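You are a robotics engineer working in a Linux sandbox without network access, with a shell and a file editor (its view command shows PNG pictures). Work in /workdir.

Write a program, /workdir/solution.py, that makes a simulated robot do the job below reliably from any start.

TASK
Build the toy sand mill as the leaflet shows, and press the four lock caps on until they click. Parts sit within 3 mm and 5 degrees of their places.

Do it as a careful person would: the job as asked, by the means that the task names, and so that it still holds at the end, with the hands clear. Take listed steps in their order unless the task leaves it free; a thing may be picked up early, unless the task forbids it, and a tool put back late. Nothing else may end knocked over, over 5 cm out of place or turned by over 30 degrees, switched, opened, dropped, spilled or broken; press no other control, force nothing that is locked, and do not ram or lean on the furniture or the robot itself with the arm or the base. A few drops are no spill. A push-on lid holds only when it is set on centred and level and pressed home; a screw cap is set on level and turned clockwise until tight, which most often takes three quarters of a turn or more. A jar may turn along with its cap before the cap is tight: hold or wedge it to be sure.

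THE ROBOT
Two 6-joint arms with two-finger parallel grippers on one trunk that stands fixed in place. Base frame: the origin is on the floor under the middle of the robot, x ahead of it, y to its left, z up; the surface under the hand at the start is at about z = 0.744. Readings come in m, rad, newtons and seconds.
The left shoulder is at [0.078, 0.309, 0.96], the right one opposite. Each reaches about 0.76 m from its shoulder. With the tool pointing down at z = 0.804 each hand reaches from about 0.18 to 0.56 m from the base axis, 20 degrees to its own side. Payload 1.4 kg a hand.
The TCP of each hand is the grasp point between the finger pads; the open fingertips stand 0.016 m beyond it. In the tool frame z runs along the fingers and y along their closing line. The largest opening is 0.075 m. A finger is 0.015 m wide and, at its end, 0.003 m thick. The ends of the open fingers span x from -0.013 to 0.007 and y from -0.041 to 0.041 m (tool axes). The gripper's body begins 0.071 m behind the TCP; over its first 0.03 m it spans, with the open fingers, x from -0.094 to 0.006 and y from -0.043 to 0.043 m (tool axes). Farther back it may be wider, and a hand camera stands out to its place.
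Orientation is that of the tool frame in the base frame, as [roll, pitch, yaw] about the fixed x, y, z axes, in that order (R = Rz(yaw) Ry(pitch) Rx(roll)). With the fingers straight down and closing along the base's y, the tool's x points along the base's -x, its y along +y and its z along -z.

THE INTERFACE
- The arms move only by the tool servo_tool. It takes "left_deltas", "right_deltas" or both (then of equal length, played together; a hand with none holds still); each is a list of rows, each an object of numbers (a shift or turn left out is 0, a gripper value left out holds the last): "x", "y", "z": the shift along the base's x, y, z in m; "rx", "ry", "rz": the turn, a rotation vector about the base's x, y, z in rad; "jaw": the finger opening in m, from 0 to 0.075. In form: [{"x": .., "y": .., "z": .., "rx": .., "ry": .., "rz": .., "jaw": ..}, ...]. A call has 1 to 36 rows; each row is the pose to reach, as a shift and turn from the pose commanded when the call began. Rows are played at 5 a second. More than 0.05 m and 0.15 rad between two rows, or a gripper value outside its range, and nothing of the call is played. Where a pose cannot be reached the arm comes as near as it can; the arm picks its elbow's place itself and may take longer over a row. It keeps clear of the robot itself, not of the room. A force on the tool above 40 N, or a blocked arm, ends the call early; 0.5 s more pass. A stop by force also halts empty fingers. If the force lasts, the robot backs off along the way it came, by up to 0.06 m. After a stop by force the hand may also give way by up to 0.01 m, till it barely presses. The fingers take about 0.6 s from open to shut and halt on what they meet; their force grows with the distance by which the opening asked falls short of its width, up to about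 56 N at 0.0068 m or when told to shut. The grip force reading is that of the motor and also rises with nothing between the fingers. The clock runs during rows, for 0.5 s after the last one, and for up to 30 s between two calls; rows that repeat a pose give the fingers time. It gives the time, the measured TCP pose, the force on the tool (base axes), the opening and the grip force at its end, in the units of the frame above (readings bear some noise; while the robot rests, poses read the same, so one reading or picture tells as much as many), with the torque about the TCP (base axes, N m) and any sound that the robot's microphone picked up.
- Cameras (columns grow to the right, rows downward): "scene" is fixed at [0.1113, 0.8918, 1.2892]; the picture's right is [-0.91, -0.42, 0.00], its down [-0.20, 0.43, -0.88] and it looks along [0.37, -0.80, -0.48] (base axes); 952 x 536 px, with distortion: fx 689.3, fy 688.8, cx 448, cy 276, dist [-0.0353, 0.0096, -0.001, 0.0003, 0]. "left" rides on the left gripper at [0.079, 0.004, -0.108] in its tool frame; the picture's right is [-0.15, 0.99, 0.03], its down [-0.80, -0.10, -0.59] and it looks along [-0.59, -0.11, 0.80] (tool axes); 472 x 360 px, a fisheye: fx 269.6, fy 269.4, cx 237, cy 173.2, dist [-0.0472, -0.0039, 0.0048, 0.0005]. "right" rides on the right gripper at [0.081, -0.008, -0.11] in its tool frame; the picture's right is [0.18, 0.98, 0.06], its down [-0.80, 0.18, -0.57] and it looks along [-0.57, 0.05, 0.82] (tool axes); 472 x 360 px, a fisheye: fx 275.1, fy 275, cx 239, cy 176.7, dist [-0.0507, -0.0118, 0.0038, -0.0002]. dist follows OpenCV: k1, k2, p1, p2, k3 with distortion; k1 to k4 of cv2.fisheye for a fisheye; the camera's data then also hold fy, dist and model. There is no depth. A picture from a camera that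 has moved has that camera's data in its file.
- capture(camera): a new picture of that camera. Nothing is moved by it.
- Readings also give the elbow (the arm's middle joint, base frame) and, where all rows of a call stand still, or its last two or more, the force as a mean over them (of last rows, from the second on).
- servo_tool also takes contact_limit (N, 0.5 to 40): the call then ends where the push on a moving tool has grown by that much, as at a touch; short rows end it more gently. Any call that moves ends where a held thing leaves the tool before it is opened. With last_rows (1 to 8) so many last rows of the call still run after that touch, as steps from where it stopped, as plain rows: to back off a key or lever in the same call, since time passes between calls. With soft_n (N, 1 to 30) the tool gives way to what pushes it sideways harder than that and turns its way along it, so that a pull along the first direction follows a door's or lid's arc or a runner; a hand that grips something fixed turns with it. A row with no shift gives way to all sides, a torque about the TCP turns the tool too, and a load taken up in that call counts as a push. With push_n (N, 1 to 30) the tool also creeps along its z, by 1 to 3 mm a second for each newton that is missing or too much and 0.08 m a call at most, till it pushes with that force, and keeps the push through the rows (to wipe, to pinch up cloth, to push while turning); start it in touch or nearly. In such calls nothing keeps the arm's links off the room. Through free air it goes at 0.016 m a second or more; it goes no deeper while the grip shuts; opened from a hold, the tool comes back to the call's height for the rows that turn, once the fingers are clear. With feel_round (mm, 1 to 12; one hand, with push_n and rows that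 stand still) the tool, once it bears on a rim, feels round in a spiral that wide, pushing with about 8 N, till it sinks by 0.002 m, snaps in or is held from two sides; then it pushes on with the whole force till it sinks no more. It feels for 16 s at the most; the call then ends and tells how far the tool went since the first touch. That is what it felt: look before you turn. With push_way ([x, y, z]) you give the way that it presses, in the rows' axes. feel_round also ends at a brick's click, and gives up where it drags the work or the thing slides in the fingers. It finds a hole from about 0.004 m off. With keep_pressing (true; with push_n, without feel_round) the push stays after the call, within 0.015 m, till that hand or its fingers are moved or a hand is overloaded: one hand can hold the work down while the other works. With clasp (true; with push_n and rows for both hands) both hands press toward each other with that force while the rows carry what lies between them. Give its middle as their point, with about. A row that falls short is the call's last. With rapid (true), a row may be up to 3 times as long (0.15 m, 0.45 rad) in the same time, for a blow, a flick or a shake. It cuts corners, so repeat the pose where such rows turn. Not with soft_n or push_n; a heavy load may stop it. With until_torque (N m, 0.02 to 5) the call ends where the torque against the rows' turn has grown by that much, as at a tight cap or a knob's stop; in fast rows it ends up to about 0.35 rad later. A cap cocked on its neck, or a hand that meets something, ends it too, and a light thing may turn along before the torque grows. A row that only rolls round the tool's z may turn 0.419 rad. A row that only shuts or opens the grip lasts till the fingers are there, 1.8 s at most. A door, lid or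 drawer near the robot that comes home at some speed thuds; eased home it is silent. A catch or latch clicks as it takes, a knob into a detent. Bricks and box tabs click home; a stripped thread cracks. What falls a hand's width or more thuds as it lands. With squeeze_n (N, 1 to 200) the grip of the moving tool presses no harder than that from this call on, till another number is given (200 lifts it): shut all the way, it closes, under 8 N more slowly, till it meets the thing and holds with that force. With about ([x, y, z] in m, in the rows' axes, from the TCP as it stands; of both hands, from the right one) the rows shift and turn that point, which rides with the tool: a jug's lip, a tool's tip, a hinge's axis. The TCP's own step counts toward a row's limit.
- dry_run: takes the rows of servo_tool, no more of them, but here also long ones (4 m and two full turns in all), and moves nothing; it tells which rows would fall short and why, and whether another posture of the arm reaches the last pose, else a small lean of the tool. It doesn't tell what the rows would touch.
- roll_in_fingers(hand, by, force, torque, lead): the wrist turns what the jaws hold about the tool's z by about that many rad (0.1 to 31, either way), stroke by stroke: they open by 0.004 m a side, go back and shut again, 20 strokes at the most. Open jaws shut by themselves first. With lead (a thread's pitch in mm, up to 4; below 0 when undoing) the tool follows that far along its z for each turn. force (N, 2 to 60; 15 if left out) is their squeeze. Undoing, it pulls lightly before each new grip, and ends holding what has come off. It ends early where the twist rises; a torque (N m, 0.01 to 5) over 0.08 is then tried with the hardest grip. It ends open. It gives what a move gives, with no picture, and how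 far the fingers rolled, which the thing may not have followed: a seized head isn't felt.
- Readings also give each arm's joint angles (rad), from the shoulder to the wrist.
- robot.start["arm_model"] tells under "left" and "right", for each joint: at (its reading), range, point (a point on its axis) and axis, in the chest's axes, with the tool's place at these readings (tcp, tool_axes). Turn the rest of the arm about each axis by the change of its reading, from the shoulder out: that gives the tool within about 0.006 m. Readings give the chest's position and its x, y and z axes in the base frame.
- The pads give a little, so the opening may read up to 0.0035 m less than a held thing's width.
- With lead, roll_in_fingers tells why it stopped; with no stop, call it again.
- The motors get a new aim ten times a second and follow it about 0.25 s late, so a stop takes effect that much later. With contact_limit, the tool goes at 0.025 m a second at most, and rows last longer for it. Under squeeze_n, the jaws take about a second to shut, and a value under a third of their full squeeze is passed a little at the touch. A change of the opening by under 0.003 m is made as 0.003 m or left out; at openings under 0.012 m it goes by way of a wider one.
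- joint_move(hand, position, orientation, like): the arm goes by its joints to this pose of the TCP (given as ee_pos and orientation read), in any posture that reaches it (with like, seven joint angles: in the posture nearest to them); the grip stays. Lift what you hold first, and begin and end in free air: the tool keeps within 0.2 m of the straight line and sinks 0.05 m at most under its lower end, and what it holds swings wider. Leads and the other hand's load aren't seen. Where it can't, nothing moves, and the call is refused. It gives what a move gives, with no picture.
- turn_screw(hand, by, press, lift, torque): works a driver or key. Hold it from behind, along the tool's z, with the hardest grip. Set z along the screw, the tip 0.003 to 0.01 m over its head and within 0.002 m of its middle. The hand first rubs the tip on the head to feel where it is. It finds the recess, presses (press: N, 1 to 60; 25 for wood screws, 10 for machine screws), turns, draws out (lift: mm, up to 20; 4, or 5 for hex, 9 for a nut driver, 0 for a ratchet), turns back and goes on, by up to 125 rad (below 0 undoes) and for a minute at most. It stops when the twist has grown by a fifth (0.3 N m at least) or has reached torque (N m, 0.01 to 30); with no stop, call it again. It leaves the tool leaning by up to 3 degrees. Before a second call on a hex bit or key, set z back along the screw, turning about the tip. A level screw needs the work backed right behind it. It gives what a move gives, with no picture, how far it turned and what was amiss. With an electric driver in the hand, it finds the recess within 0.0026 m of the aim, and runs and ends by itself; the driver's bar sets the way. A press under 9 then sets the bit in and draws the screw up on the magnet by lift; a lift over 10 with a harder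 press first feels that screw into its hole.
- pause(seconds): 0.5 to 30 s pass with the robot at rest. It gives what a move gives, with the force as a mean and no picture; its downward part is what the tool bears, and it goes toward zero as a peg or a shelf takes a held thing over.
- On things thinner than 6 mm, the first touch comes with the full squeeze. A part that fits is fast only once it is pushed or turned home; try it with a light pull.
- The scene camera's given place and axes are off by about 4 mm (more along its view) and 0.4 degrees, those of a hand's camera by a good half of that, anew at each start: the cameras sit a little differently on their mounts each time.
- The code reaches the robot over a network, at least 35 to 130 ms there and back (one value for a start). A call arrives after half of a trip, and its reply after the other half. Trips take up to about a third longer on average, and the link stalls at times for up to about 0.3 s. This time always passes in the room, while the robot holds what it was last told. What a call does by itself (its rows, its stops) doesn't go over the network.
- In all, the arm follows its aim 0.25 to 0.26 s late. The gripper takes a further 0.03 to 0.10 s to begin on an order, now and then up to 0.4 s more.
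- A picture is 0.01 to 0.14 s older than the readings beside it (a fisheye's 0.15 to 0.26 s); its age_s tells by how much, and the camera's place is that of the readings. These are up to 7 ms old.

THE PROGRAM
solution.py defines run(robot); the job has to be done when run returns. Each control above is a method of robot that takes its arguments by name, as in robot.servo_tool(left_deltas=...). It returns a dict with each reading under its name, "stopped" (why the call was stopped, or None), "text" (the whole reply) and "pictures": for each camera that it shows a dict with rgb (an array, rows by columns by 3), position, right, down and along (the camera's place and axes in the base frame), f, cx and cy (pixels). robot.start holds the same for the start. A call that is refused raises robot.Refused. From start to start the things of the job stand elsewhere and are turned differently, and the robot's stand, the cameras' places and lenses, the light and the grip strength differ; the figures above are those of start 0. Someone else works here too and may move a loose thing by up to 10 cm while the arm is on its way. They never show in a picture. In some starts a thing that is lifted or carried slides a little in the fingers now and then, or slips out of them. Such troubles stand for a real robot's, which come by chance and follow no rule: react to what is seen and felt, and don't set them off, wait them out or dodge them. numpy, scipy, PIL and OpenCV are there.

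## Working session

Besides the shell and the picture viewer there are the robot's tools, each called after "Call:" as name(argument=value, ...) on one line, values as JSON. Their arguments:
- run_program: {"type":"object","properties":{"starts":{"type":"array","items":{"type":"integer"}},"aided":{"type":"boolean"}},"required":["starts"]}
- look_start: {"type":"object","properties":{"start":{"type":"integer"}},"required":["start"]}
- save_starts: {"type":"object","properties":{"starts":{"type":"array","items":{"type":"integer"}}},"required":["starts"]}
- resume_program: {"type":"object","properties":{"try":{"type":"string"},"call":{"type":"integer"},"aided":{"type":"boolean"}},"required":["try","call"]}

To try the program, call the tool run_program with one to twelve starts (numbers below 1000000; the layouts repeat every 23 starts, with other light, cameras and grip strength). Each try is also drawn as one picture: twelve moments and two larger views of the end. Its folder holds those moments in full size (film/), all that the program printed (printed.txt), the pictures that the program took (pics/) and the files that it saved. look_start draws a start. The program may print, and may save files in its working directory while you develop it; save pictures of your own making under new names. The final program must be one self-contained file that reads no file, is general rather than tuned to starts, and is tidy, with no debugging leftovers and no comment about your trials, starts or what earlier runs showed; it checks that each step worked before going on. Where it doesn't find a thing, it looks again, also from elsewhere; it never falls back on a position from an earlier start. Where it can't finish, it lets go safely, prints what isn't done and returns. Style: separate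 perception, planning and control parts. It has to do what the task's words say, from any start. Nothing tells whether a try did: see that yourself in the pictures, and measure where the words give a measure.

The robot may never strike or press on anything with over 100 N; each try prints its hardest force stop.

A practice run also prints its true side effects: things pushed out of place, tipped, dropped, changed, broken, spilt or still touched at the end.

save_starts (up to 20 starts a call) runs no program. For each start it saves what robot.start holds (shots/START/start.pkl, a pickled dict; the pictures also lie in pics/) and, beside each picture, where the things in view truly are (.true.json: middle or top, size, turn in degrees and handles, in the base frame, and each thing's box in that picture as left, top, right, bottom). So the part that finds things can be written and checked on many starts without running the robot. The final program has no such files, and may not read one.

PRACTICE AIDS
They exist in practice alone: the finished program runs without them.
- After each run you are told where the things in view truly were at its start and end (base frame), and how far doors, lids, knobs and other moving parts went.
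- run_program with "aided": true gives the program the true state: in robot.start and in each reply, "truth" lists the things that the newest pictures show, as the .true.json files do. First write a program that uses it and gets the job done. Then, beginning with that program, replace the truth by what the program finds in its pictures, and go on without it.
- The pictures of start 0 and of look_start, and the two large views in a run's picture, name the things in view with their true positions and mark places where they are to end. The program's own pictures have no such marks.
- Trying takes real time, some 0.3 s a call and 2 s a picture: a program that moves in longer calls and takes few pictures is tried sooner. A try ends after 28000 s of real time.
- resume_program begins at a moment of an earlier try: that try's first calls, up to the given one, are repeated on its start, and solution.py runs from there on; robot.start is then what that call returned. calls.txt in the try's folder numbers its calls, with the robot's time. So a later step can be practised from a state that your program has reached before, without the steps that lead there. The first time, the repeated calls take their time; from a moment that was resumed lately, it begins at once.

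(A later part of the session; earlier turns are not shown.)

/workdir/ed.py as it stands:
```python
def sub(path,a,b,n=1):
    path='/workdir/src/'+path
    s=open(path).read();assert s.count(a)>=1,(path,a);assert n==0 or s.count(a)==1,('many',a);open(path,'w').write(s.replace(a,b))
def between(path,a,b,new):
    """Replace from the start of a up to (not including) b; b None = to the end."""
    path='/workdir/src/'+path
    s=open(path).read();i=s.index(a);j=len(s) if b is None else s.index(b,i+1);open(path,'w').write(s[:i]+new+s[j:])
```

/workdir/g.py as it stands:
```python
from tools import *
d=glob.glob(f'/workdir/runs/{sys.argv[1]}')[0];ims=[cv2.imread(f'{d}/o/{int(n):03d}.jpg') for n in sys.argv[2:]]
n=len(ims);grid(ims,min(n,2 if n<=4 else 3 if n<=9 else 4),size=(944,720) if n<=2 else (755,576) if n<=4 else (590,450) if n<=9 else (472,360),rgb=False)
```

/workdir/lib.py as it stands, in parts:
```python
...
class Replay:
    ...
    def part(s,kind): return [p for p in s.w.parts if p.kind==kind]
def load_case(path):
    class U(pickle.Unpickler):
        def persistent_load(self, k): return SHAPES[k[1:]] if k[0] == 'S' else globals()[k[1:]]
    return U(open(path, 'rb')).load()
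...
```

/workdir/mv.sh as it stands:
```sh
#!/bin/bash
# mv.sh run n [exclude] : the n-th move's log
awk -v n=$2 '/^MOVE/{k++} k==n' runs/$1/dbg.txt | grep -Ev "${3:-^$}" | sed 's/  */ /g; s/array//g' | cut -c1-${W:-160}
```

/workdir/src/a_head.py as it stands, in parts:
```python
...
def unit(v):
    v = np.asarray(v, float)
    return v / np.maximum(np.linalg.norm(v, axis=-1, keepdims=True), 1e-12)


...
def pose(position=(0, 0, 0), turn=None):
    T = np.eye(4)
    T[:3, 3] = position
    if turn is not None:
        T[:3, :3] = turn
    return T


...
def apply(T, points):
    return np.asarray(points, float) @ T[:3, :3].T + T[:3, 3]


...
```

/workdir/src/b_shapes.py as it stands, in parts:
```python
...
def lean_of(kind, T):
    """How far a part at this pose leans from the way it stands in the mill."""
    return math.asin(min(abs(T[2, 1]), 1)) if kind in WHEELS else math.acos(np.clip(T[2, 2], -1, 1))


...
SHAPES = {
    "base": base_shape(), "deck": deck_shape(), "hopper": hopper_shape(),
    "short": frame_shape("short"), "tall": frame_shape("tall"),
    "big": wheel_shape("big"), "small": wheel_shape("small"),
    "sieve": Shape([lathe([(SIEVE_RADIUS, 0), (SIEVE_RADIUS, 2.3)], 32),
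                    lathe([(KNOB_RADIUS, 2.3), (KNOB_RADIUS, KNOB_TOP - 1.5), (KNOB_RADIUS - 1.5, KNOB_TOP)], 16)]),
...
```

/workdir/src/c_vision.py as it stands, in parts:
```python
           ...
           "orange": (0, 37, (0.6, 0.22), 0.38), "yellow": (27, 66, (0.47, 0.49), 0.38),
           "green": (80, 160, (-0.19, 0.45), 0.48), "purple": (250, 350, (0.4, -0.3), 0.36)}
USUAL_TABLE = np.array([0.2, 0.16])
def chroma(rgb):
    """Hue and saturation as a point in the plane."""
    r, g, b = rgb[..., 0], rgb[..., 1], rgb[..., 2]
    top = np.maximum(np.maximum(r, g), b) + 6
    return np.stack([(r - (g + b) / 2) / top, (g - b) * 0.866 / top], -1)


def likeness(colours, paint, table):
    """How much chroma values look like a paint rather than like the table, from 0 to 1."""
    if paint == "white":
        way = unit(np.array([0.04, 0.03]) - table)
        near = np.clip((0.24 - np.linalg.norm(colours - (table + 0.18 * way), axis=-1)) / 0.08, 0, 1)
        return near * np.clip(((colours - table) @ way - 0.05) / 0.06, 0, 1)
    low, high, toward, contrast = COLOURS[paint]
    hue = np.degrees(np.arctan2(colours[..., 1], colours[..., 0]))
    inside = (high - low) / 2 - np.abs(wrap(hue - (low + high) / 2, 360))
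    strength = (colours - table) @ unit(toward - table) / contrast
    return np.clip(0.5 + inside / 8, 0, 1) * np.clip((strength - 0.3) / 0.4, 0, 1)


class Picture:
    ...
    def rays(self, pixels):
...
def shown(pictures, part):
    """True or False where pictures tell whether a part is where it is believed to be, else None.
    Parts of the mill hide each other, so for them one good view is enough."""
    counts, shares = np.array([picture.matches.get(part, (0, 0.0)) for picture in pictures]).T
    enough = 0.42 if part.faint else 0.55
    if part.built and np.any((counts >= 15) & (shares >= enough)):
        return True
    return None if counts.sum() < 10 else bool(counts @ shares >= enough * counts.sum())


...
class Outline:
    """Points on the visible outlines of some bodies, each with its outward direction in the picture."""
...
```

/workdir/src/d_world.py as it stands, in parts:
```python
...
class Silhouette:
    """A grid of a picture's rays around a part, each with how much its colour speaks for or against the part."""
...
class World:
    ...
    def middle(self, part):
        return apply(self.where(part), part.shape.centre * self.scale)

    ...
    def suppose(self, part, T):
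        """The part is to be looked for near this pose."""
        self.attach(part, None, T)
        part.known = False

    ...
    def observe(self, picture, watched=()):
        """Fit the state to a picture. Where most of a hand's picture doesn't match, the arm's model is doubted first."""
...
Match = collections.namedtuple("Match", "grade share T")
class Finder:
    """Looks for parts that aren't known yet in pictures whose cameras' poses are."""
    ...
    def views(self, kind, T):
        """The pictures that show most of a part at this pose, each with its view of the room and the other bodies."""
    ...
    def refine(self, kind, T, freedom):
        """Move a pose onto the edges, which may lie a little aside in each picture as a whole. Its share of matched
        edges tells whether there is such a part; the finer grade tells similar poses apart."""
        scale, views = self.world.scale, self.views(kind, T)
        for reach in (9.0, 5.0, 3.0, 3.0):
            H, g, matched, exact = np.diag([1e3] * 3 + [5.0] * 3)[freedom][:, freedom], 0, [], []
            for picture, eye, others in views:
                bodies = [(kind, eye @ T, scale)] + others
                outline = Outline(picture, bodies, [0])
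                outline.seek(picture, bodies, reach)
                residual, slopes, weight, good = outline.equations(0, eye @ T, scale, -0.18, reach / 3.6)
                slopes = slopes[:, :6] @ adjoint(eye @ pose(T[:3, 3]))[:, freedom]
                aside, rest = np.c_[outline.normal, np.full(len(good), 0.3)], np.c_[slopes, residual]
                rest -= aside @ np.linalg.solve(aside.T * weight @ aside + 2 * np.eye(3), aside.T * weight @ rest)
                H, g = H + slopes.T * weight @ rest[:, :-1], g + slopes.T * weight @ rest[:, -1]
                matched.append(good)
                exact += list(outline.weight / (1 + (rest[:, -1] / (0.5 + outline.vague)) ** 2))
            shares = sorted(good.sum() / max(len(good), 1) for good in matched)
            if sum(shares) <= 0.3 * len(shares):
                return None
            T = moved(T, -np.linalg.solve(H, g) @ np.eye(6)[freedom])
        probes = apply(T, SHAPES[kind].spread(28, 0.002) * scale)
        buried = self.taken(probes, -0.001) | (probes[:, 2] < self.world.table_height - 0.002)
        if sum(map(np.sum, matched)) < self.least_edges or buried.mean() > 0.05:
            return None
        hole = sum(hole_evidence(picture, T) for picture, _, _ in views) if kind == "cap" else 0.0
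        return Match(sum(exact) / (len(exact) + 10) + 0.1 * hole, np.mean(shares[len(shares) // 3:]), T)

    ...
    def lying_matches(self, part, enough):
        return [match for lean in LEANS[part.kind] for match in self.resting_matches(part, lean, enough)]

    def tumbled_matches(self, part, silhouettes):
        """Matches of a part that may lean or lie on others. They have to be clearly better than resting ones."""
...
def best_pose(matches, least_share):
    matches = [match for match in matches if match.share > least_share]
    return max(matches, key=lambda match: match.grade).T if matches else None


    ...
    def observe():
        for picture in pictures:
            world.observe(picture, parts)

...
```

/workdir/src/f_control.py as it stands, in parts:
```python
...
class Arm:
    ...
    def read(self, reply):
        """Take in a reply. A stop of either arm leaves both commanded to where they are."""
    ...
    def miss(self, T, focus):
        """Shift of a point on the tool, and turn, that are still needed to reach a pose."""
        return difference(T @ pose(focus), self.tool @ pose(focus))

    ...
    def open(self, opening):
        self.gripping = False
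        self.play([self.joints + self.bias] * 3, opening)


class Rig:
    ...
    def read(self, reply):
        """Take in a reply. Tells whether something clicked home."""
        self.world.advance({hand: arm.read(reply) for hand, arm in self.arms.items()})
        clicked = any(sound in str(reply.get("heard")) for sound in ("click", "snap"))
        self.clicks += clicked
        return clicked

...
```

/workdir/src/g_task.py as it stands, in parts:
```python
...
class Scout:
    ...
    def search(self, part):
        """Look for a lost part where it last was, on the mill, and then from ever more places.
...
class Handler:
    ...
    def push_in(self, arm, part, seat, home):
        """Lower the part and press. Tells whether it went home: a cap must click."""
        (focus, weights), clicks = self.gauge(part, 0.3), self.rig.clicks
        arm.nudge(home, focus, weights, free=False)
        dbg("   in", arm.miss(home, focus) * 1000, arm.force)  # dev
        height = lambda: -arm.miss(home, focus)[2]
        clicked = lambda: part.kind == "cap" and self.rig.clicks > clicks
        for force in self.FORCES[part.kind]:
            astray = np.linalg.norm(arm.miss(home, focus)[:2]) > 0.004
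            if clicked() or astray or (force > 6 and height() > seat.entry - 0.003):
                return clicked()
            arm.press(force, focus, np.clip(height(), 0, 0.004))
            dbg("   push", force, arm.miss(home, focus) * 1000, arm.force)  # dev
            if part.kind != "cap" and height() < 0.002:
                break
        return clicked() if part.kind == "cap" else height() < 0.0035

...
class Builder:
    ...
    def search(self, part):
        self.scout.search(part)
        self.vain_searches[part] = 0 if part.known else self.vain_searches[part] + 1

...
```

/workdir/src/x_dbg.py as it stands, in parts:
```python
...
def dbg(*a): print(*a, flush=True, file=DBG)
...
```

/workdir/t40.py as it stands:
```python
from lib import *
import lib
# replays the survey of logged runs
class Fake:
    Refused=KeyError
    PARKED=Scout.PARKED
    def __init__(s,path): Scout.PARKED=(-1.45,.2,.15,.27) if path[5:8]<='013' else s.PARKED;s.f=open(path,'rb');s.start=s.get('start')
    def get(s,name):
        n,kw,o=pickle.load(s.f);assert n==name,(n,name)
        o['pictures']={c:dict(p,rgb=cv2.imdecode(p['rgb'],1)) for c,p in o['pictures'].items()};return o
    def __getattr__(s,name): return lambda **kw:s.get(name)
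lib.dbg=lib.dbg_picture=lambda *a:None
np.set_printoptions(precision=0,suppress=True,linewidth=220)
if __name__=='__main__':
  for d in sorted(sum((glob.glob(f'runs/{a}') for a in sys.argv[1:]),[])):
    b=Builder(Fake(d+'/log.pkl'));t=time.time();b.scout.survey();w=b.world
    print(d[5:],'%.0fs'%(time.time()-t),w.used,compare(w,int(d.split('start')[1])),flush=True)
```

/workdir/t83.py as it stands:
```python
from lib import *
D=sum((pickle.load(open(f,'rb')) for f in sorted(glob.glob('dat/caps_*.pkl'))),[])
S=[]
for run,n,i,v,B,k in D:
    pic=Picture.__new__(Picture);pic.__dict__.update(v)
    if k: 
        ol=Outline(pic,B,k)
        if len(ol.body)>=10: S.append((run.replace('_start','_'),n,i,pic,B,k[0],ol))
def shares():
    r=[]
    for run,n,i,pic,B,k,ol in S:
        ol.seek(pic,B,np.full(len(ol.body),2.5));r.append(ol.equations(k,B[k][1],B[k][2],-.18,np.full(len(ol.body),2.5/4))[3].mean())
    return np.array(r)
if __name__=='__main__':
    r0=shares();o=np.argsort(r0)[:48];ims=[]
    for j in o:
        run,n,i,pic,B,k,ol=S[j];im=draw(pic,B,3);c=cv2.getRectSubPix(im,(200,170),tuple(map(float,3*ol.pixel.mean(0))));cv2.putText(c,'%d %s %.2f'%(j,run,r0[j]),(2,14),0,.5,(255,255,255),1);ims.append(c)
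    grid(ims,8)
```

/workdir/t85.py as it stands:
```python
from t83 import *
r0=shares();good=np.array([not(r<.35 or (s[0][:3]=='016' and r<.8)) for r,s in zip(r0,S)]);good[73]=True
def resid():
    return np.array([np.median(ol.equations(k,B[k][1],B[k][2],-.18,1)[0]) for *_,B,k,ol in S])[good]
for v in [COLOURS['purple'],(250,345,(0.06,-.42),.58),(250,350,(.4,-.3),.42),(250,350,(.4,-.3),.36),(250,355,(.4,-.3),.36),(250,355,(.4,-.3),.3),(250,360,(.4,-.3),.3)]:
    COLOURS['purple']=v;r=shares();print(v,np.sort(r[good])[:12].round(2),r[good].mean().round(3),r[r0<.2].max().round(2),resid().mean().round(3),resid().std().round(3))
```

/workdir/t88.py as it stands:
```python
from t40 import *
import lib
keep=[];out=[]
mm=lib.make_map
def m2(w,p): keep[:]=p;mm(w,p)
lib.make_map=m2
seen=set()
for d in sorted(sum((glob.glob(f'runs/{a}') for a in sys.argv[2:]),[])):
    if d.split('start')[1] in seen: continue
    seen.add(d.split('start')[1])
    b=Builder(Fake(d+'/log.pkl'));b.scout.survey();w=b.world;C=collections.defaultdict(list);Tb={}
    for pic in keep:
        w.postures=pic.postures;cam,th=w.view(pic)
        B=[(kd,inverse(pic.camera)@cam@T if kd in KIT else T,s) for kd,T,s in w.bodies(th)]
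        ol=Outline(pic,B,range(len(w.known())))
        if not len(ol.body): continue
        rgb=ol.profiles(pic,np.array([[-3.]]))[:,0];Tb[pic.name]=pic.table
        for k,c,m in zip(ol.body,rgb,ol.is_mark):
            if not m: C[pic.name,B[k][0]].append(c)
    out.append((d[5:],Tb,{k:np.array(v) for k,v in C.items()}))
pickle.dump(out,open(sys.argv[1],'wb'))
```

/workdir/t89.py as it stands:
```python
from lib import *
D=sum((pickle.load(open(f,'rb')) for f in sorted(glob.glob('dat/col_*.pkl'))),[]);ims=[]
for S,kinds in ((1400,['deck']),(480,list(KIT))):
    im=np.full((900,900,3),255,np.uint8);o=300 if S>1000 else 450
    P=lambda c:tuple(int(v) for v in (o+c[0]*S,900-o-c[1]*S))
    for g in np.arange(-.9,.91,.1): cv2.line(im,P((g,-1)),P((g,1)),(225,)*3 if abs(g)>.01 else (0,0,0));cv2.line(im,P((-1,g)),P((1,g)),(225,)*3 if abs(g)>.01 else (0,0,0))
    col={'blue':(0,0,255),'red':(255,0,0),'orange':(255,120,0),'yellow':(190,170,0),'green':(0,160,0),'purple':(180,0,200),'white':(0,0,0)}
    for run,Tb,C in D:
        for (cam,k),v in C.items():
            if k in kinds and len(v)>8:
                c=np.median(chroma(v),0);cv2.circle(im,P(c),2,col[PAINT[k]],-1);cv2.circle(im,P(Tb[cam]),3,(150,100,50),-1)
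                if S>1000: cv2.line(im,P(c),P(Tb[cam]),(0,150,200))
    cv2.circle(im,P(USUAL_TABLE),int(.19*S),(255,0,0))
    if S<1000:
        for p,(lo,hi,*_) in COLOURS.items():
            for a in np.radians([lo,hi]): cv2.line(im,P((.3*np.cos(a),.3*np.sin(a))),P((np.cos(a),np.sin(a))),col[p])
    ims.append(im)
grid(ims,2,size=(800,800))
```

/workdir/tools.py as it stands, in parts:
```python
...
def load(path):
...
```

View /workdir/v/a.jpg

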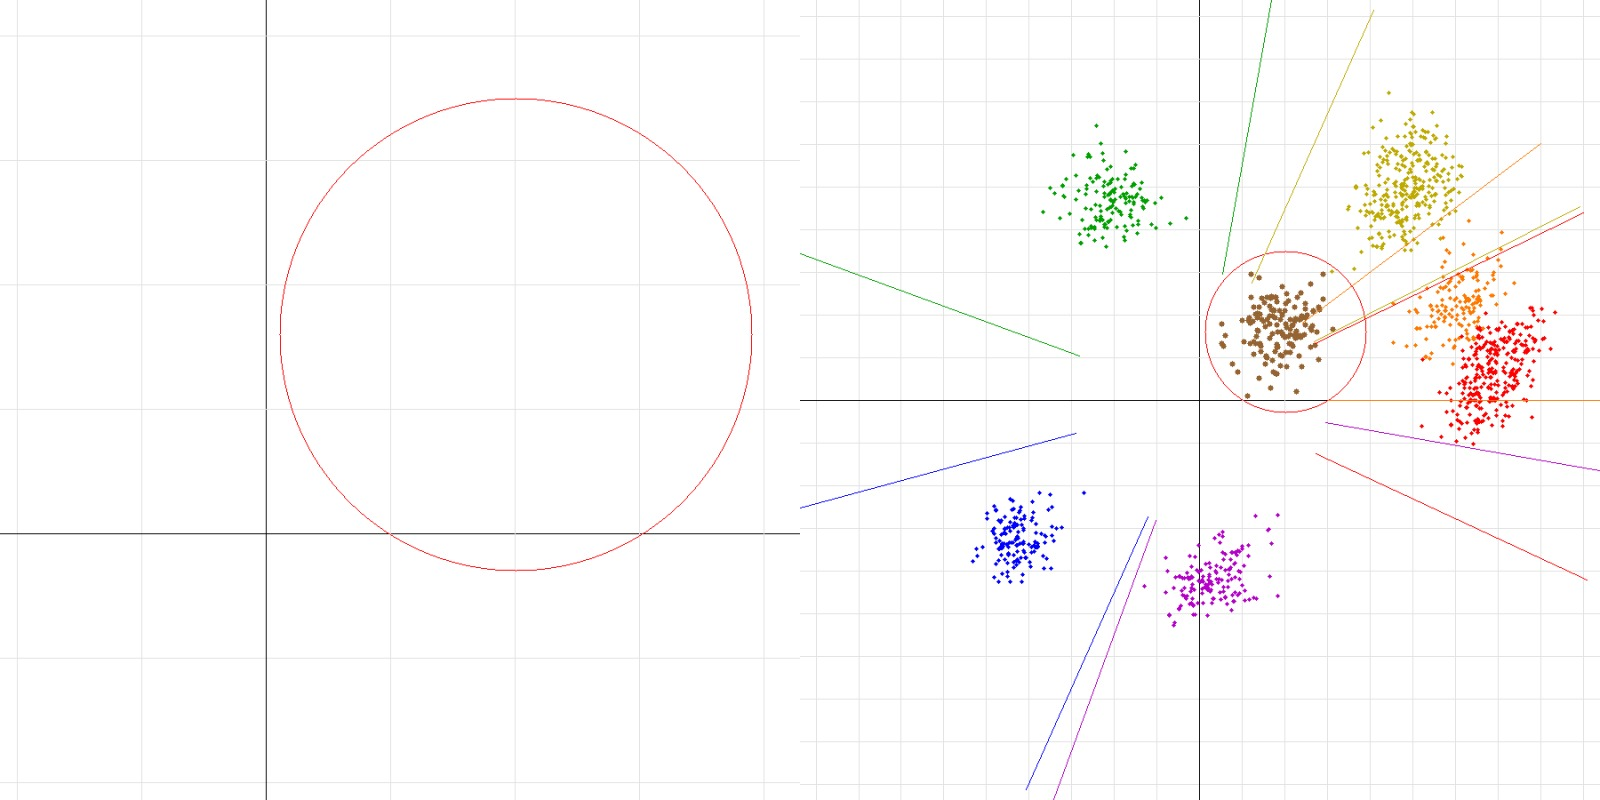

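```bash
cd /workdir && sed -i "s/if not m: C/if not m or B[k][0]=='deck': C/" t88.py; timeout 570 python3 t88.py dat/col_a.pkl '013*' '014*' '015*' '020*' & timeout 570 python3 t88.py dat/col_b.pkl '016*' '021*' '022*'; wait; sed -i 's/grid(ims,2,size=(800,800))/grid(ims[:1],1,size=(800,800))/' t89.py; python3 t89.py; sed -i 's/^for v in .*/for v in [(243,h,(.4,-.3),.36) for h in (338,342,345,350)]:/' t85.py; python3 t85.py
```

```text
(243, 338, (0.4, -0.3), 0.36) [0.59 0.66 0.69 0.72 0.76 0.76 0.78 0.82 0.82 0.82 0.83 0.83] 0.978 0.19 -0.011 0.135
(243, 342, (0.4, -0.3), 0.36) [0.59 0.73 0.76 0.76 0.76 0.82 0.82 0.83 0.83 0.84 0.84 0.85] 0.98 0.19 -0.012 0.135
(243, 345, (0.4, -0.3), 0.36) [0.59 0.76 0.77 0.77 0.79 0.82 0.83 0.83 0.84 0.84 0.85 0.85] 0.98 0.19 -0.012 0.135
(243, 350, (0.4, -0.3), 0.36) [0.59 0.76 0.79 0.82 0.83 0.83 0.83 0.84 0.84 0.85 0.85 0.85] 0.981 0.19 -0.012 0.135
```

View /workdir/v/a.jpg

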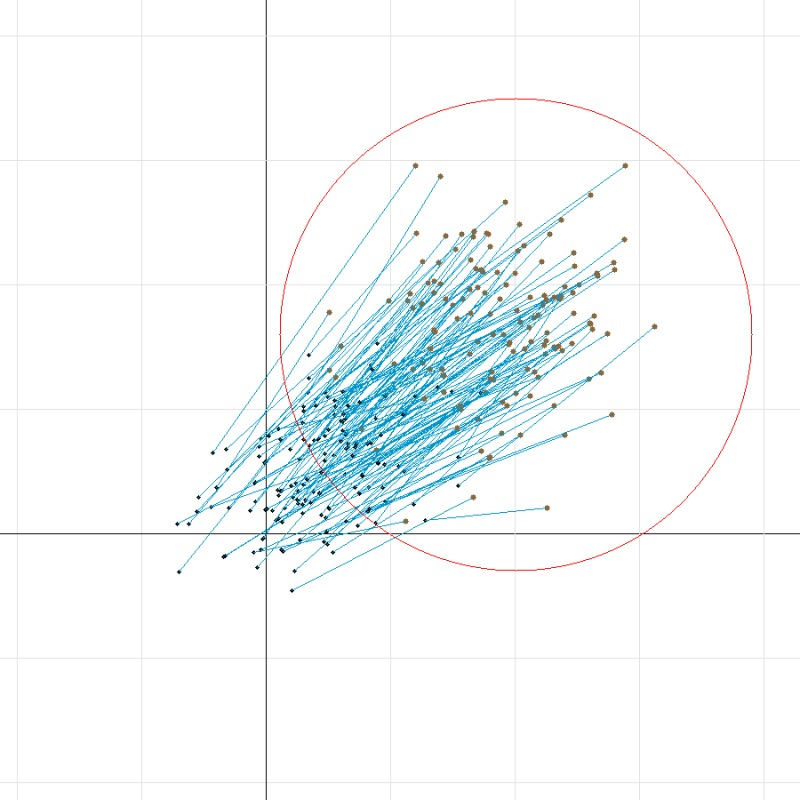

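```bash
cd /workdir && cat > t90.py <<'E'
from lib import *
np.set_printoptions(precision=3,suppress=True,linewidth=200)
D=sum((pickle.load(open(f,'rb')) for f in sorted(glob.glob('dat/col_*.pkl'))),[])
R=[(run,cam,Tb[cam],np.median(chroma(v),0)) for run,Tb,C in D for (cam,k),v in C.items() if k=='deck' and len(v)>8]
T=np.array([r[2] for r in R]);W=np.array([r[3] for r in R]);L=np.linalg.norm(W-T,axis=1);print(len(D),len(R),np.sort(L)[:12],[R[i][:2] for i in np.argsort(L)[:5]])
for p in [(.04,.03),(0,0),(-.05,-.04),(-.1,-.08),(-.2,-.16)]:
    way=unit(p-T);pr=((W-T)*way).sum(1);print(p,np.sort(pr)[:8],np.degrees(np.arccos(pr/L)).mean().round(1),np.degrees(np.arccos(pr/L)).max().round(1))
E
python3 t90.py; python3 g.py 022_start142 18 19 20 21; ./mv.sh 022_start138 11 'pic|settle' | head -40
```

```text
50 149 [0.098 0.1   0.108 0.119 0.121 0.125 0.127 0.131 0.132 0.133 0.136 0.137] [('022_start142', 'scene'), ('015_start51', 'scene'), ('014_start28', 'scene'), ('022_start142', 'right'), ('022_start137', 'left')]
(0.04, 0.03) [0.097 0.1   0.103 0.106 0.111 0.119 0.121 0.122] 9.3 37.1
(0, 0) [0.098 0.1   0.104 0.106 0.121 0.124 0.125 0.125] 7.1 28.9
(-0.05, -0.04) [0.097 0.1   0.105 0.106 0.121 0.124 0.126 0.127] 6.3 28.4
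(-0.1, -0.08) [0.096 0.1   0.105 0.106 0.12  0.122 0.126 0.129] 6.2 28.1
(-0.2, -0.16) [0.093 0.1   0.106 0.106 0.119 0.12  0.127 0.13 ] 6.6 27.8
MOVE cap right tilt 38 width 18 fit cost 1.9 [ 603.4 -322.2 746.6] -> [415.4 151.5 901. ] call 329 wall 683 cpu 41
 seen [ 1. -1.9 -1.9 -2.2 2.1 -6.7]
 gap 17.0 of 18.0
 in hand [ -0.8 -0.1 -0.3 -3.4 -56.8 5.4] gap 17.0
 seen [ -0.6 1.5 3.4 -8. -11.1 9.6]
 seen [ 0.4 0.2 1.6 -11.1 -7. -31.7]
 in [ -1.4 -2.4 -7.6 -15.4 -0.3 -32.5] [-0.2 0.2 1.4]
 push 6 [ -1. -2.1 -2.1 -10.2 -4.9 -31.7] [2. 1.8 2.5]
 push 14 [ -2.7 -3.8 -1. -16.2 0.1 -31.2] [-0.5 -0.3 4.9]
 seen [ 0.2 0.6 1.3 -2.7 -20. -37.6]
 in [ -0.9 -0.9 -6.4 -2.4 -18.7 -35.4] [-0.9 -1.8 1.5]
 push 6 [ -1.6 -1.2 -1.5 0.3 -19.3 -34.2] [-1.6 -1.2 2.7]
 push 14 [ -3.2 -3. -0.2 -7.1 -13.5 -33.6] [0.3 0.8 5.3]
 seen [ -0.1 1.2 1.3 14.7 -4.9 -47.7]
 seen [ 0.4 0.4 -0.7 2.1 -10.4 -33. ]
 in [ -1.1 -2.4 -7.5 -1. -8.2 -35. ] [ 0.9 -0.4 2. ]
 push 6 [ -1.9 -2.7 -6.2 -0.6 -3.9 -32.7] [-2.5 -4.1 0.3]
 seen [-0.6 0.8 2.5 6.4 1. -7.9]
 seen [-0. -0.1 -1.5 -8.5 -1.1 10.9]
 in [-2.2 -2.8 -6.5 -5.6 -3.9 10.9] [-4.5 -7.5 -0.1]
 push 6 [-3.8 -4. -1.6 -8.8 0.3 13. ] [0.9 1. 4.2]
 seen [ -0.8 1.2 -2.1 3. 5.6 -24.3]
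 seen [ 0.7 -0. -1.3 -15.9 -8.9 11.1]
 in [ -1.1 -2.1 -8.2 -12.9 -3. 2.6] [-1.5 -3.2 2.4]
 push 6 [ -1.8 -2.2 -5.9 -14. 0.4 5.5] [-1.7 -2.6 1.6]
 seen [-0.4 1.5 0.7 -0.5 -6.4 21. ]
 seen [ 0.1 0.7 0.7 -6.6 -12.6 39.3]
 in [ -1.1 -2.2 -6.2 -12.7 -12.1 43.7] [ 1.2 -0.1 2. ]
 push 6 [ -1.7 -2.9 -1.3 -14.3 -11.4 42.5] [1.4 1.3 3. ]
 push 14 [ -2.1 -4.4 0.1 -19.2 -7.4 42.9] [-0.6 -2.2 5.1]
SETBACK the lock cap doesn't go in
```

View /workdir/v/a.jpg

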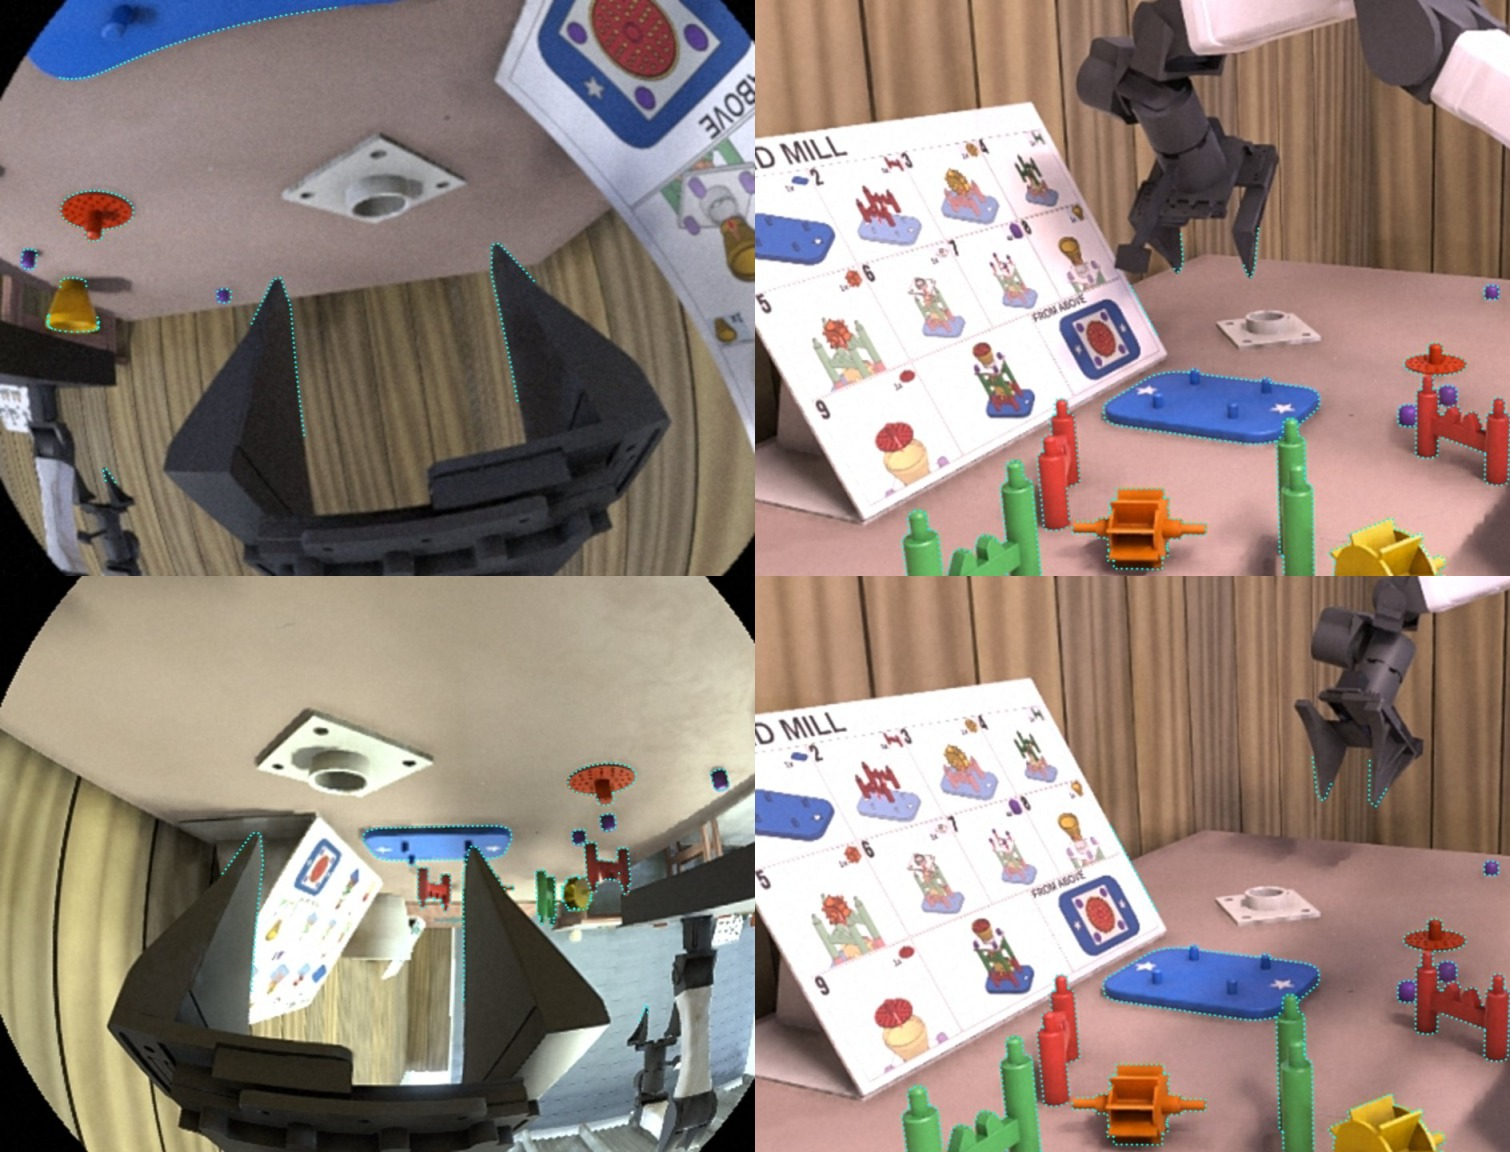

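```bash
cd /workdir && python3 - <<'E'
from ed import *
sub('c_vision.py','"purple": (250, 350,','"purple": (243, 344,')
sub('c_vision.py','way = unit(np.array([0.04, 0.03]) - table)','way = -unit(table + [0.05, 0.04])')
sub('c_vision.py','return None if counts.sum() < 10 else','return None if counts.sum() < (25 if part.built else 10) else')
sub('d_world.py','return Match(sum(exact) / (len(exact) + 10) + 0.1 * hole, np.mean(shares[len(shares) // 3:]), T)','''grade = sum(exact) / (len(exact) + 5 + 500 * SHAPES[kind].radius) + 0.1 * hole
        return Match(grade, np.mean(shares[len(shares) // 3:]), T)''')
E
cat > t91.py <<'E'
import glob,re,sys,numpy as np,collections
A=[]
for d in sorted(glob.glob('runs/01[3-9]*')+glob.glob('runs/02[0-9]*')):
    try: L=open(d+'/dbg.txt').read().split('\n')
    except: continue
    k=None
    for l in L:
        if l.startswith('MOVE'): k=l.split()[1];mv=l.split()[2][0]+l.split()[4]
        if k!='cap': continue
        v=lambda:[float(x) for x in re.search(r'\[([^\]]*)\]',l)[1].split()]
        if l.startswith('   in ['): A.append([d[5:].replace('_start','_')+mv,[(0,v())],False])
        elif l.startswith('   push'): A[-1][1].append((int(l.split()[1]),v()))
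        elif 'RESULT' in l: A[-1][2]=True
ok=[a for a in A if a[2]];print(len(A),len(ok),collections.Counter(a[1][-1][0] for a in ok))
for f in (6,14,22,30): print(f,np.percentile([np.hypot(*v[:2]) for a in ok for g,v in a[1] if g==f],[50,90,99]).round(1))
for a in A:
    if not a[2] and a[1][-1][1][2]>-4: print(a[0],' '.join('%d:%.1f/%.1f'%(f,np.hypot(*v[:2]),v[2]) for f,v in a[1]))
E
python3 t91.py; grep -n "ENTRY\|entry" src/e_plan.py | head -5
```

```text
255 204 Counter({22: 99, 14: 76, 6: 25, 30: 3, 36: 1})
6 [0.8 1.8 3.1]
14 [1.  2.6 3.9]
22 [0.9 3.3 5.5]
30 [1.8 4.  4.7]
013_23r38 0:1.7/-1.1 6:6.1/-0.8
013_25r50 0:3.3/0.8 6:5.2/1.7
014_28r50 0:5.8/1.6
014_28l32 0:1.2/-0.1 6:3.8/0.8 14:4.6/1.7
014_28l32 0:2.1/-0.5 6:4.9/0.4
014_28l32 0:4.5/-0.6
015_28r50 0:2.2/-0.7 6:2.4/-1.0 14:5.9/0.4
015_28r50 0:1.1/-0.2 6:3.4/-0.4 14:5.1/0.2
015_54r38 0:1.5/-0.8 6:4.4/-0.6
015_86r38 0:1.6/-0.5 6:3.2/-0.5 14:4.4/0.6
015_86r38 0:0.8/-4.6 6:2.7/0.2 14:4.5/-0.0
018_3l38 0:0.4/-4.9 6:5.4/-1.8
018_3l38 0:0.1/-3.5 6:3.4/-1.4 14:5.3/-1.0
022_138r38 0:2.8/-7.6 6:2.3/-2.1 14:4.7/-1.0
022_138r38 0:1.3/-6.4 6:2.0/-1.5 14:4.4/-0.2
022_138r38 0:3.6/-6.5 6:5.5/-1.6
022_138r38 0:2.5/-6.2 6:3.4/-1.3 14:4.9/0.1
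10:    ENTRY = {"short": PIN_HEIGHT, "tall": PIN_HEIGHT, "big": 14.0, "small": 14.0, "deck": PIN_HEIGHT + DECK_SINK,
18:        self.entry = self.ENTRY.get(kind, 0) * MM
```

```bash
cd /workdir && python3 - <<'E'
from ed import *
sub('g_task.py','astray = np.linalg.norm(arm.miss(home, focus)[:2]) > 0.004','astray = np.linalg.norm(arm.miss(home, focus)[:2]) > 0.0035 + 0.00012 * force')
E
grep -l "load_case" t*.py; ls cs | wc -l; cat cases.py | head -40
```

```text
t60.py
t61.py
t62.py
66
"""Extracts each logged examination as a test case: world, near pictures, truth."""
from lib import *
import re
def extract(run):
    d=f'runs/{run}';cks=sorted(int(os.path.basename(f)[:-4]) for f in glob.glob(d+'/ck/*.pkl'));L=loadq(d+'/log.pkl')
    exec(open('/workdir/src/x_dbg.py').read(),globals())
    for a,b in zip(cks,cks[1:]+[len(L)-1]):
        bd=load_checkpoint(f'{d}/ck/{a}.pkl');seat=bd.open_seat()
        if bd.foreman is None or seat is None or not all(p.known for p in bd.mill()) or not bd.missing(seat): continue
        caps=[(i,L[i][1]['camera']) for i in range(a+1,b+1) if L[i][0]=='capture']
        for k in range(1,len(caps)-3):
            c=[x[1] for x in caps[k:k+4]]
            if c[0]!='scene' and c[1]=='scene' and c[2]!='scene' and c[3]=='scene' and (k<3 or caps[k-1][1]!='scene' or (k-1)%4==0):
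                yield run,a,bd.world.parts.index(bd.missing(seat)[0]),[x[0] for x in caps[k:k+4]]
if __name__=='__main__':
    os.makedirs('cs',exist_ok=True)
    for run in sys.argv[1:]:
        run=os.path.basename(run)
        for _,a,pi,calls in list(extract(run)):
            r=Replay(run,a);pics=[]
            while r.n<calls[-1]:
                p=r.next();r.w.observe(p);pics.append(p)
            part=r.w.parts[pi]
            th=[t for c in calls for t in r.L[c][2].get('truth') or [] if t['name']==NAMES[part.kind]]
            others=[apply(r.w.where(p),p.shape.centre) for p in r.w.known() if p.kind==part.kind]
            th=[t for t in th if all(np.linalg.norm(o-t['centre'])>0.012 for o in others)]
            class P(pickle.Pickler):
                def persistent_id(self,o):
                    if isinstance(o,Shape): return 'S'+[k for k,v in SHAPES.items() if v is o][0]
                    if isinstance(o,type) and globals().get(o.__name__) is o: return 'C'+o.__name__
            with open(f'cs/{part.kind}_{run}_{calls[0]}.pkl','wb') as f: P(f).dump((r.w,part,pics[-4:],th[-1] if th else None))
            print(part.kind,run,a,calls[0],[(t['centre'],t['tilt']) for t in th[:1]+th[-1:]],flush=True)
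```

```bash
cd /workdir && cat t60.py | head -30; echo "Part.faint=False" >> lib.py; timeout 500 python3 cases.py 022_start142 022_start137 022_start131 020_start12 020_start13 020_start4 020_start10 2>&1 | wc -l
```

```text
from lib import *
rows=[]
for f in sorted(glob.glob('cs/cap_016*')):
    w,part,pics,t=load_case(f)
    run,call=f[7:-4].rsplit('_',1);L=loadq(run);th=[x for c in range(int(call),int(call)+2) for x in L[c][2].get('truth') or [] if x['name']=='lock cap']
    others=[apply(w.where(p),p.shape.centre) for p in w.known() if p.kind=='cap']
    th=[x for x in th if all(np.linalg.norm(o-x['centre'])>0.016 for o in others)]
    if not th: continue
    t=min(th,key=lambda x:np.linalg.norm(pics[0].locate(np.array([x['centre']]))[0]-pics[0].middle))
    class P(pickle.Pickler):
        def persistent_id(self,o):
            if isinstance(o,Shape): return 'S'+[k for k,v in SHAPES.items() if v is o][0]
            if isinstance(o,type) and globals().get(o.__name__) is o: return 'C'+o.__name__
    with open(f,'wb') as g: P(g).dump((w,part,pics,t))
    for p in (pics[0],pics[2],pics[1]):
        c=np.array([t['centre']])+[0,0,0.002];u=p.locate(c)[0];d=np.linalg.norm(c[0]-p.camera[:3,3])
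        im=cv2.resize(cv2.getRectSubPix(p.rgb,(44,44),tuple(map(float,np.clip(u,0,[p.width-1,p.height-1])))),None,fx=4,fy=4,interpolation=cv2.INTER_CUBIC)
        cv2.putText(im,'%s %d %.2f'%(f[16:-4],t['tilt'],d),(2,12),0,.42,(0,0,0),1);rows.append(im)
grid(rows,9)
87
```

```bash
cd /workdir && cat > t92.py <<'E'
from lib import *
for f in sorted(glob.glob('cs/*.pkl')):
    w,part,pics,t=load_case(f);w.rng=np.random.default_rng(0);part.known=False
    if t is None and '022' not in f: continue
    # aim as the hands did
    A=[(p.camera[:3,3],p.camera[:3,:3]@p.rays(np.array([p.middle+[0,-60]]))[0]) for p in pics if p.name!='scene']
    M=sum(np.eye(3)-np.outer(d,d) for o,d in A)+np.diag([0,0,.05]);c=np.linalg.solve(M,sum((np.eye(3)-np.outer(d,d))@o for o,d in A)+[0,0,.05*w.table_height])
    if np.linalg.norm(w.middle(part)-c)>.06: w.suppose(part,pose(c))
    S=[]
    for p in pics: w.observe(p);S.append(Silhouette(w,p,part,.12,170))
    fd=Finder(w,pics,12);T=best_pose(fd.lying_matches(part,1.)+fd.tumbled_matches(part,S),.62)
    m=None if T is None else apply(T,part.shape.centre)
    print(f[3:-4].replace('_start','_'),'none' if T is None else '%s lean %d'%((np.round(m*100).astype(int)) if t is None else 'near' if np.linalg.norm(m-t['centre'])<.02 else 'FAR',round(np.degrees(lean_of(part.kind,T))/10)*10),t and t['tilt'],flush=True)
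E
(SRC=bak/src_020 python3 t92.py > dat/c_old.txt 2>&1 & python3 t92.py > dat/c_new.txt 2>&1; wait); wc -l dat/c_*.txt; diff dat/c_old.txt dat/c_new.txt | grep '^[<>]'
```

```text
Still running in the background as job /tmp/bash_jobs.1000/7c9b5491e2db (pid 13106).
```

```bash
cat /tmp/bash_jobs.1000/7c9b5491e2db/stdout | cut -c1-100 | head -50; cd /workdir; grep "022_" dat/c_new.txt
```

```text
 147 dat/c_new.txt
 147 dat/c_old.txt
 294 total
< cap_016_4_721 FAR lean 100 90
> cap_016_4_721 FAR lean 90 90
< cap_020_12_393 FAR lean 0 90
> cap_020_12_393 FAR lean 180 90
< deck_020_10_252 FAR lean 120 0
< deck_020_10_258 none 0
< deck_020_10_268 FAR lean 50 0
> deck_020_10_252 none 0
> deck_020_10_258 FAR lean 30 0
> deck_020_10_268 none 0
< deck_020_12_230 none 8
< deck_020_12_239 FAR lean 130 8
> deck_020_12_230 FAR lean 30 8
> deck_020_12_239 near lean 20 8
< deck_020_12_260 FAR lean 20 8
> deck_020_12_260 FAR lean 70 8
< deck_020_12_273 FAR lean 20 8
< deck_020_12_288 FAR lean 130 8
> deck_020_12_273 near lean 10 8
> deck_020_12_288 near lean 10 8
< deck_022_142_209 [69 15 83] lean 110 None
> deck_022_142_209 [61 -1 76] lean 0 None
< deck_022_142_35 [60  0 76] lean 10 None
> deck_022_142_35 none None
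big_022_137_77 [ 48 -31  77] lean 0 None
big_022_137_83 [ 48 -31  77] lean 0 None
cap_022_142_247 [30 -9 76] lean 0 None
cap_022_142_253 [30 -9 76] lean 0 None
deck_022_131_49 [ 74 -21  74] lean 0 None
deck_022_131_55 [ 74 -21  74] lean 0 None
deck_022_142_203 [61 -1 76] lean 0 None
deck_022_142_209 [61 -1 76] lean 0 None
deck_022_142_28 [61 -1 76] lean 0 None
deck_022_142_35 none None
```

```bash
cd /workdir && grep deck dat/c_new.txt | tr '\n' ';'; echo; awk '{print $2}' dat/c_new.txt | sort | uniq -c | grep -v '\[' | tr '\n' ' '; sed -e "s#glob.glob('cs/\*.pkl')#glob.glob('cs/'+sys.argv[1]+'.pkl')#" -e 's/T=best_pose(fd.lying_matches(part,1.)+fd.tumbled_matches(part,S),.62)/MM_=fd.lying_matches(part,1.)+fd.tumbled_matches(part,S);T=best_pose(MM_,.62)/' t92.py > t93.py; cat >> t93.py <<'E'
    for m in sorted(MM_,key=lambda m:-m.grade)[:1]:
        print('    %.2f %.2f'%m[:2],(apply(m.T,part.shape.centre)*100).round(),[(p.name[0],len(Outline(p,[(part.kind,e@m.T,w.scale)]+o,[0]).body)) for p,e,o in fd.views(part.kind,m.T)],'low %.0f'%(1000*(apply(m.T,part.shape.corners*w.scale)[:,2].min()-w.table_height)))
E
python3 t93.py 'deck*'
```

```text
deck_016_9_262 near lean 0 0;deck_020_10_252 none 0;deck_020_10_258 FAR lean 30 0;deck_020_10_268 none 0;deck_020_12_197 near lean 0 0;deck_020_12_203 near lean 0 0;deck_020_12_230 FAR lean 30 8;deck_020_12_239 near lean 20 8;deck_020_12_251 near lean 10 8;deck_020_12_260 FAR lean 70 8;deck_020_12_267 FAR lean 130 8;deck_020_12_273 near lean 10 8;deck_020_12_288 near lean 10 8;deck_020_12_294 near lean 10 8;deck_022_131_49 [ 74 -21  74] lean 0 None;deck_022_131_55 [ 74 -21  74] lean 0 None;deck_022_142_203 [61 -1 76] lean 0 None;deck_022_142_209 [61 -1 76] lean 0 None;deck_022_142_28 [61 -1 76] lean 0 None;deck_022_142_35 none None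;
     11 FAR     122 near       5 none deck_016_9_262 near lean 0 0
    0.75 1.00 [ 58. -16.  75.] [('r', 125), ('r', 112), ('s', 78)] low 0
deck_020_10_252 none 0
    0.19 0.44 [ 71. -10.  81.] [('r', 67), ('r', 57)] low 17
deck_020_10_258 FAR lean 30 0
    0.29 0.62 [ 77. -19.  80.] [('r', 36), ('s', 27), ('s', 27), ('r', 22)] low 17
deck_020_10_268 none 0
    0.19 0.45 [71. -8. 80.] [('s', 65), ('s', 65)] low -11
deck_020_12_197 near lean 0 0
    0.77 1.00 [42. -4. 76.] [('r', 154), ('r', 153), ('s', 54), ('s', 31)] low 0
deck_020_12_203 near lean 0 0
    0.79 1.00 [42. -4. 76.] [('r', 152), ('r', 151), ('s', 57), ('s', 33)] low 0
deck_020_12_230 FAR lean 30 8
    0.21 0.80 [41. -0. 81.] [('l', 69), ('r', 40), ('s', 38), ('s', 33)] low 19
deck_020_12_239 near lean 20 8
    0.34 0.58 [75.  9. 76.] [('s', 75), ('s', 75), ('r', 41), ('r', 25)] low 0
deck_020_12_251 near lean 10 8
    0.70 1.00 [42. -2. 76.] [('r', 139), ('l', 75), ('s', 54)] low -0
deck_020_12_260 FAR lean 70 8
    0.22 0.54 [42. -5. 79.] [('r', 48)] low -14
deck_020_12_267 FAR lean 130 8
    0.30 0.52 [75.  9. 76.] [('s', 75), ('s', 75), ('r', 60), ('r', 49)] low 0
deck_020_12_273 near lean 10 8
    0.36 0.91 [42. -2. 76.] [('r', 153), ('r', 146), ('s', 39), ('s', 16)] low -3
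deck_020_12_288 near lean 10 8
    0.71 1.00 [42. -2. 76.] [('r', 141), ('r', 118), ('s', 48), ('s', 31)] low -0
deck_020_12_294 near lean 10 8
    0.70 1.00 [42. -2. 76.] [('r', 130), ('r', 91), ('s', 54), ('s', 23)] low -0
deck_022_131_49 [ 74 -21  74] lean 0 None
    0.65 0.96 [ 74. -21.  74.] [('r', 87), ('r', 61), ('s', 49), ('s', 49)] low 0
deck_022_131_55 [ 74 -21  74] lean 0 None
    0.66 0.97 [ 74. -21.  74.] [('r', 85), ('r', 59), ('s', 49), ('s', 49)] low -0
deck_022_142_203 [61 -1 76] lean 0 None
    0.68 0.92 [61. -1. 76.] [('l', 102), ('l', 101), ('s', 27), ('s', 27)] low 0
deck_022_142_209 [61 -1 76] lean 0 None
    0.57 0.91 [61. -1. 76.] [('l', 117), ('r', 86), ('s', 27), ('s', 27)] low -0
deck_022_142_28 [61 -1 76] lean 0 None
    0.62 0.90 [61. -1. 76.] [('l', 70), ('l', 61), ('s', 52), ('s', 52)] low 0
deck_022_142_35 none None
    0.29 0.48 [64. 24. 80.] [('s', 66), ('s', 66)] low 9
```

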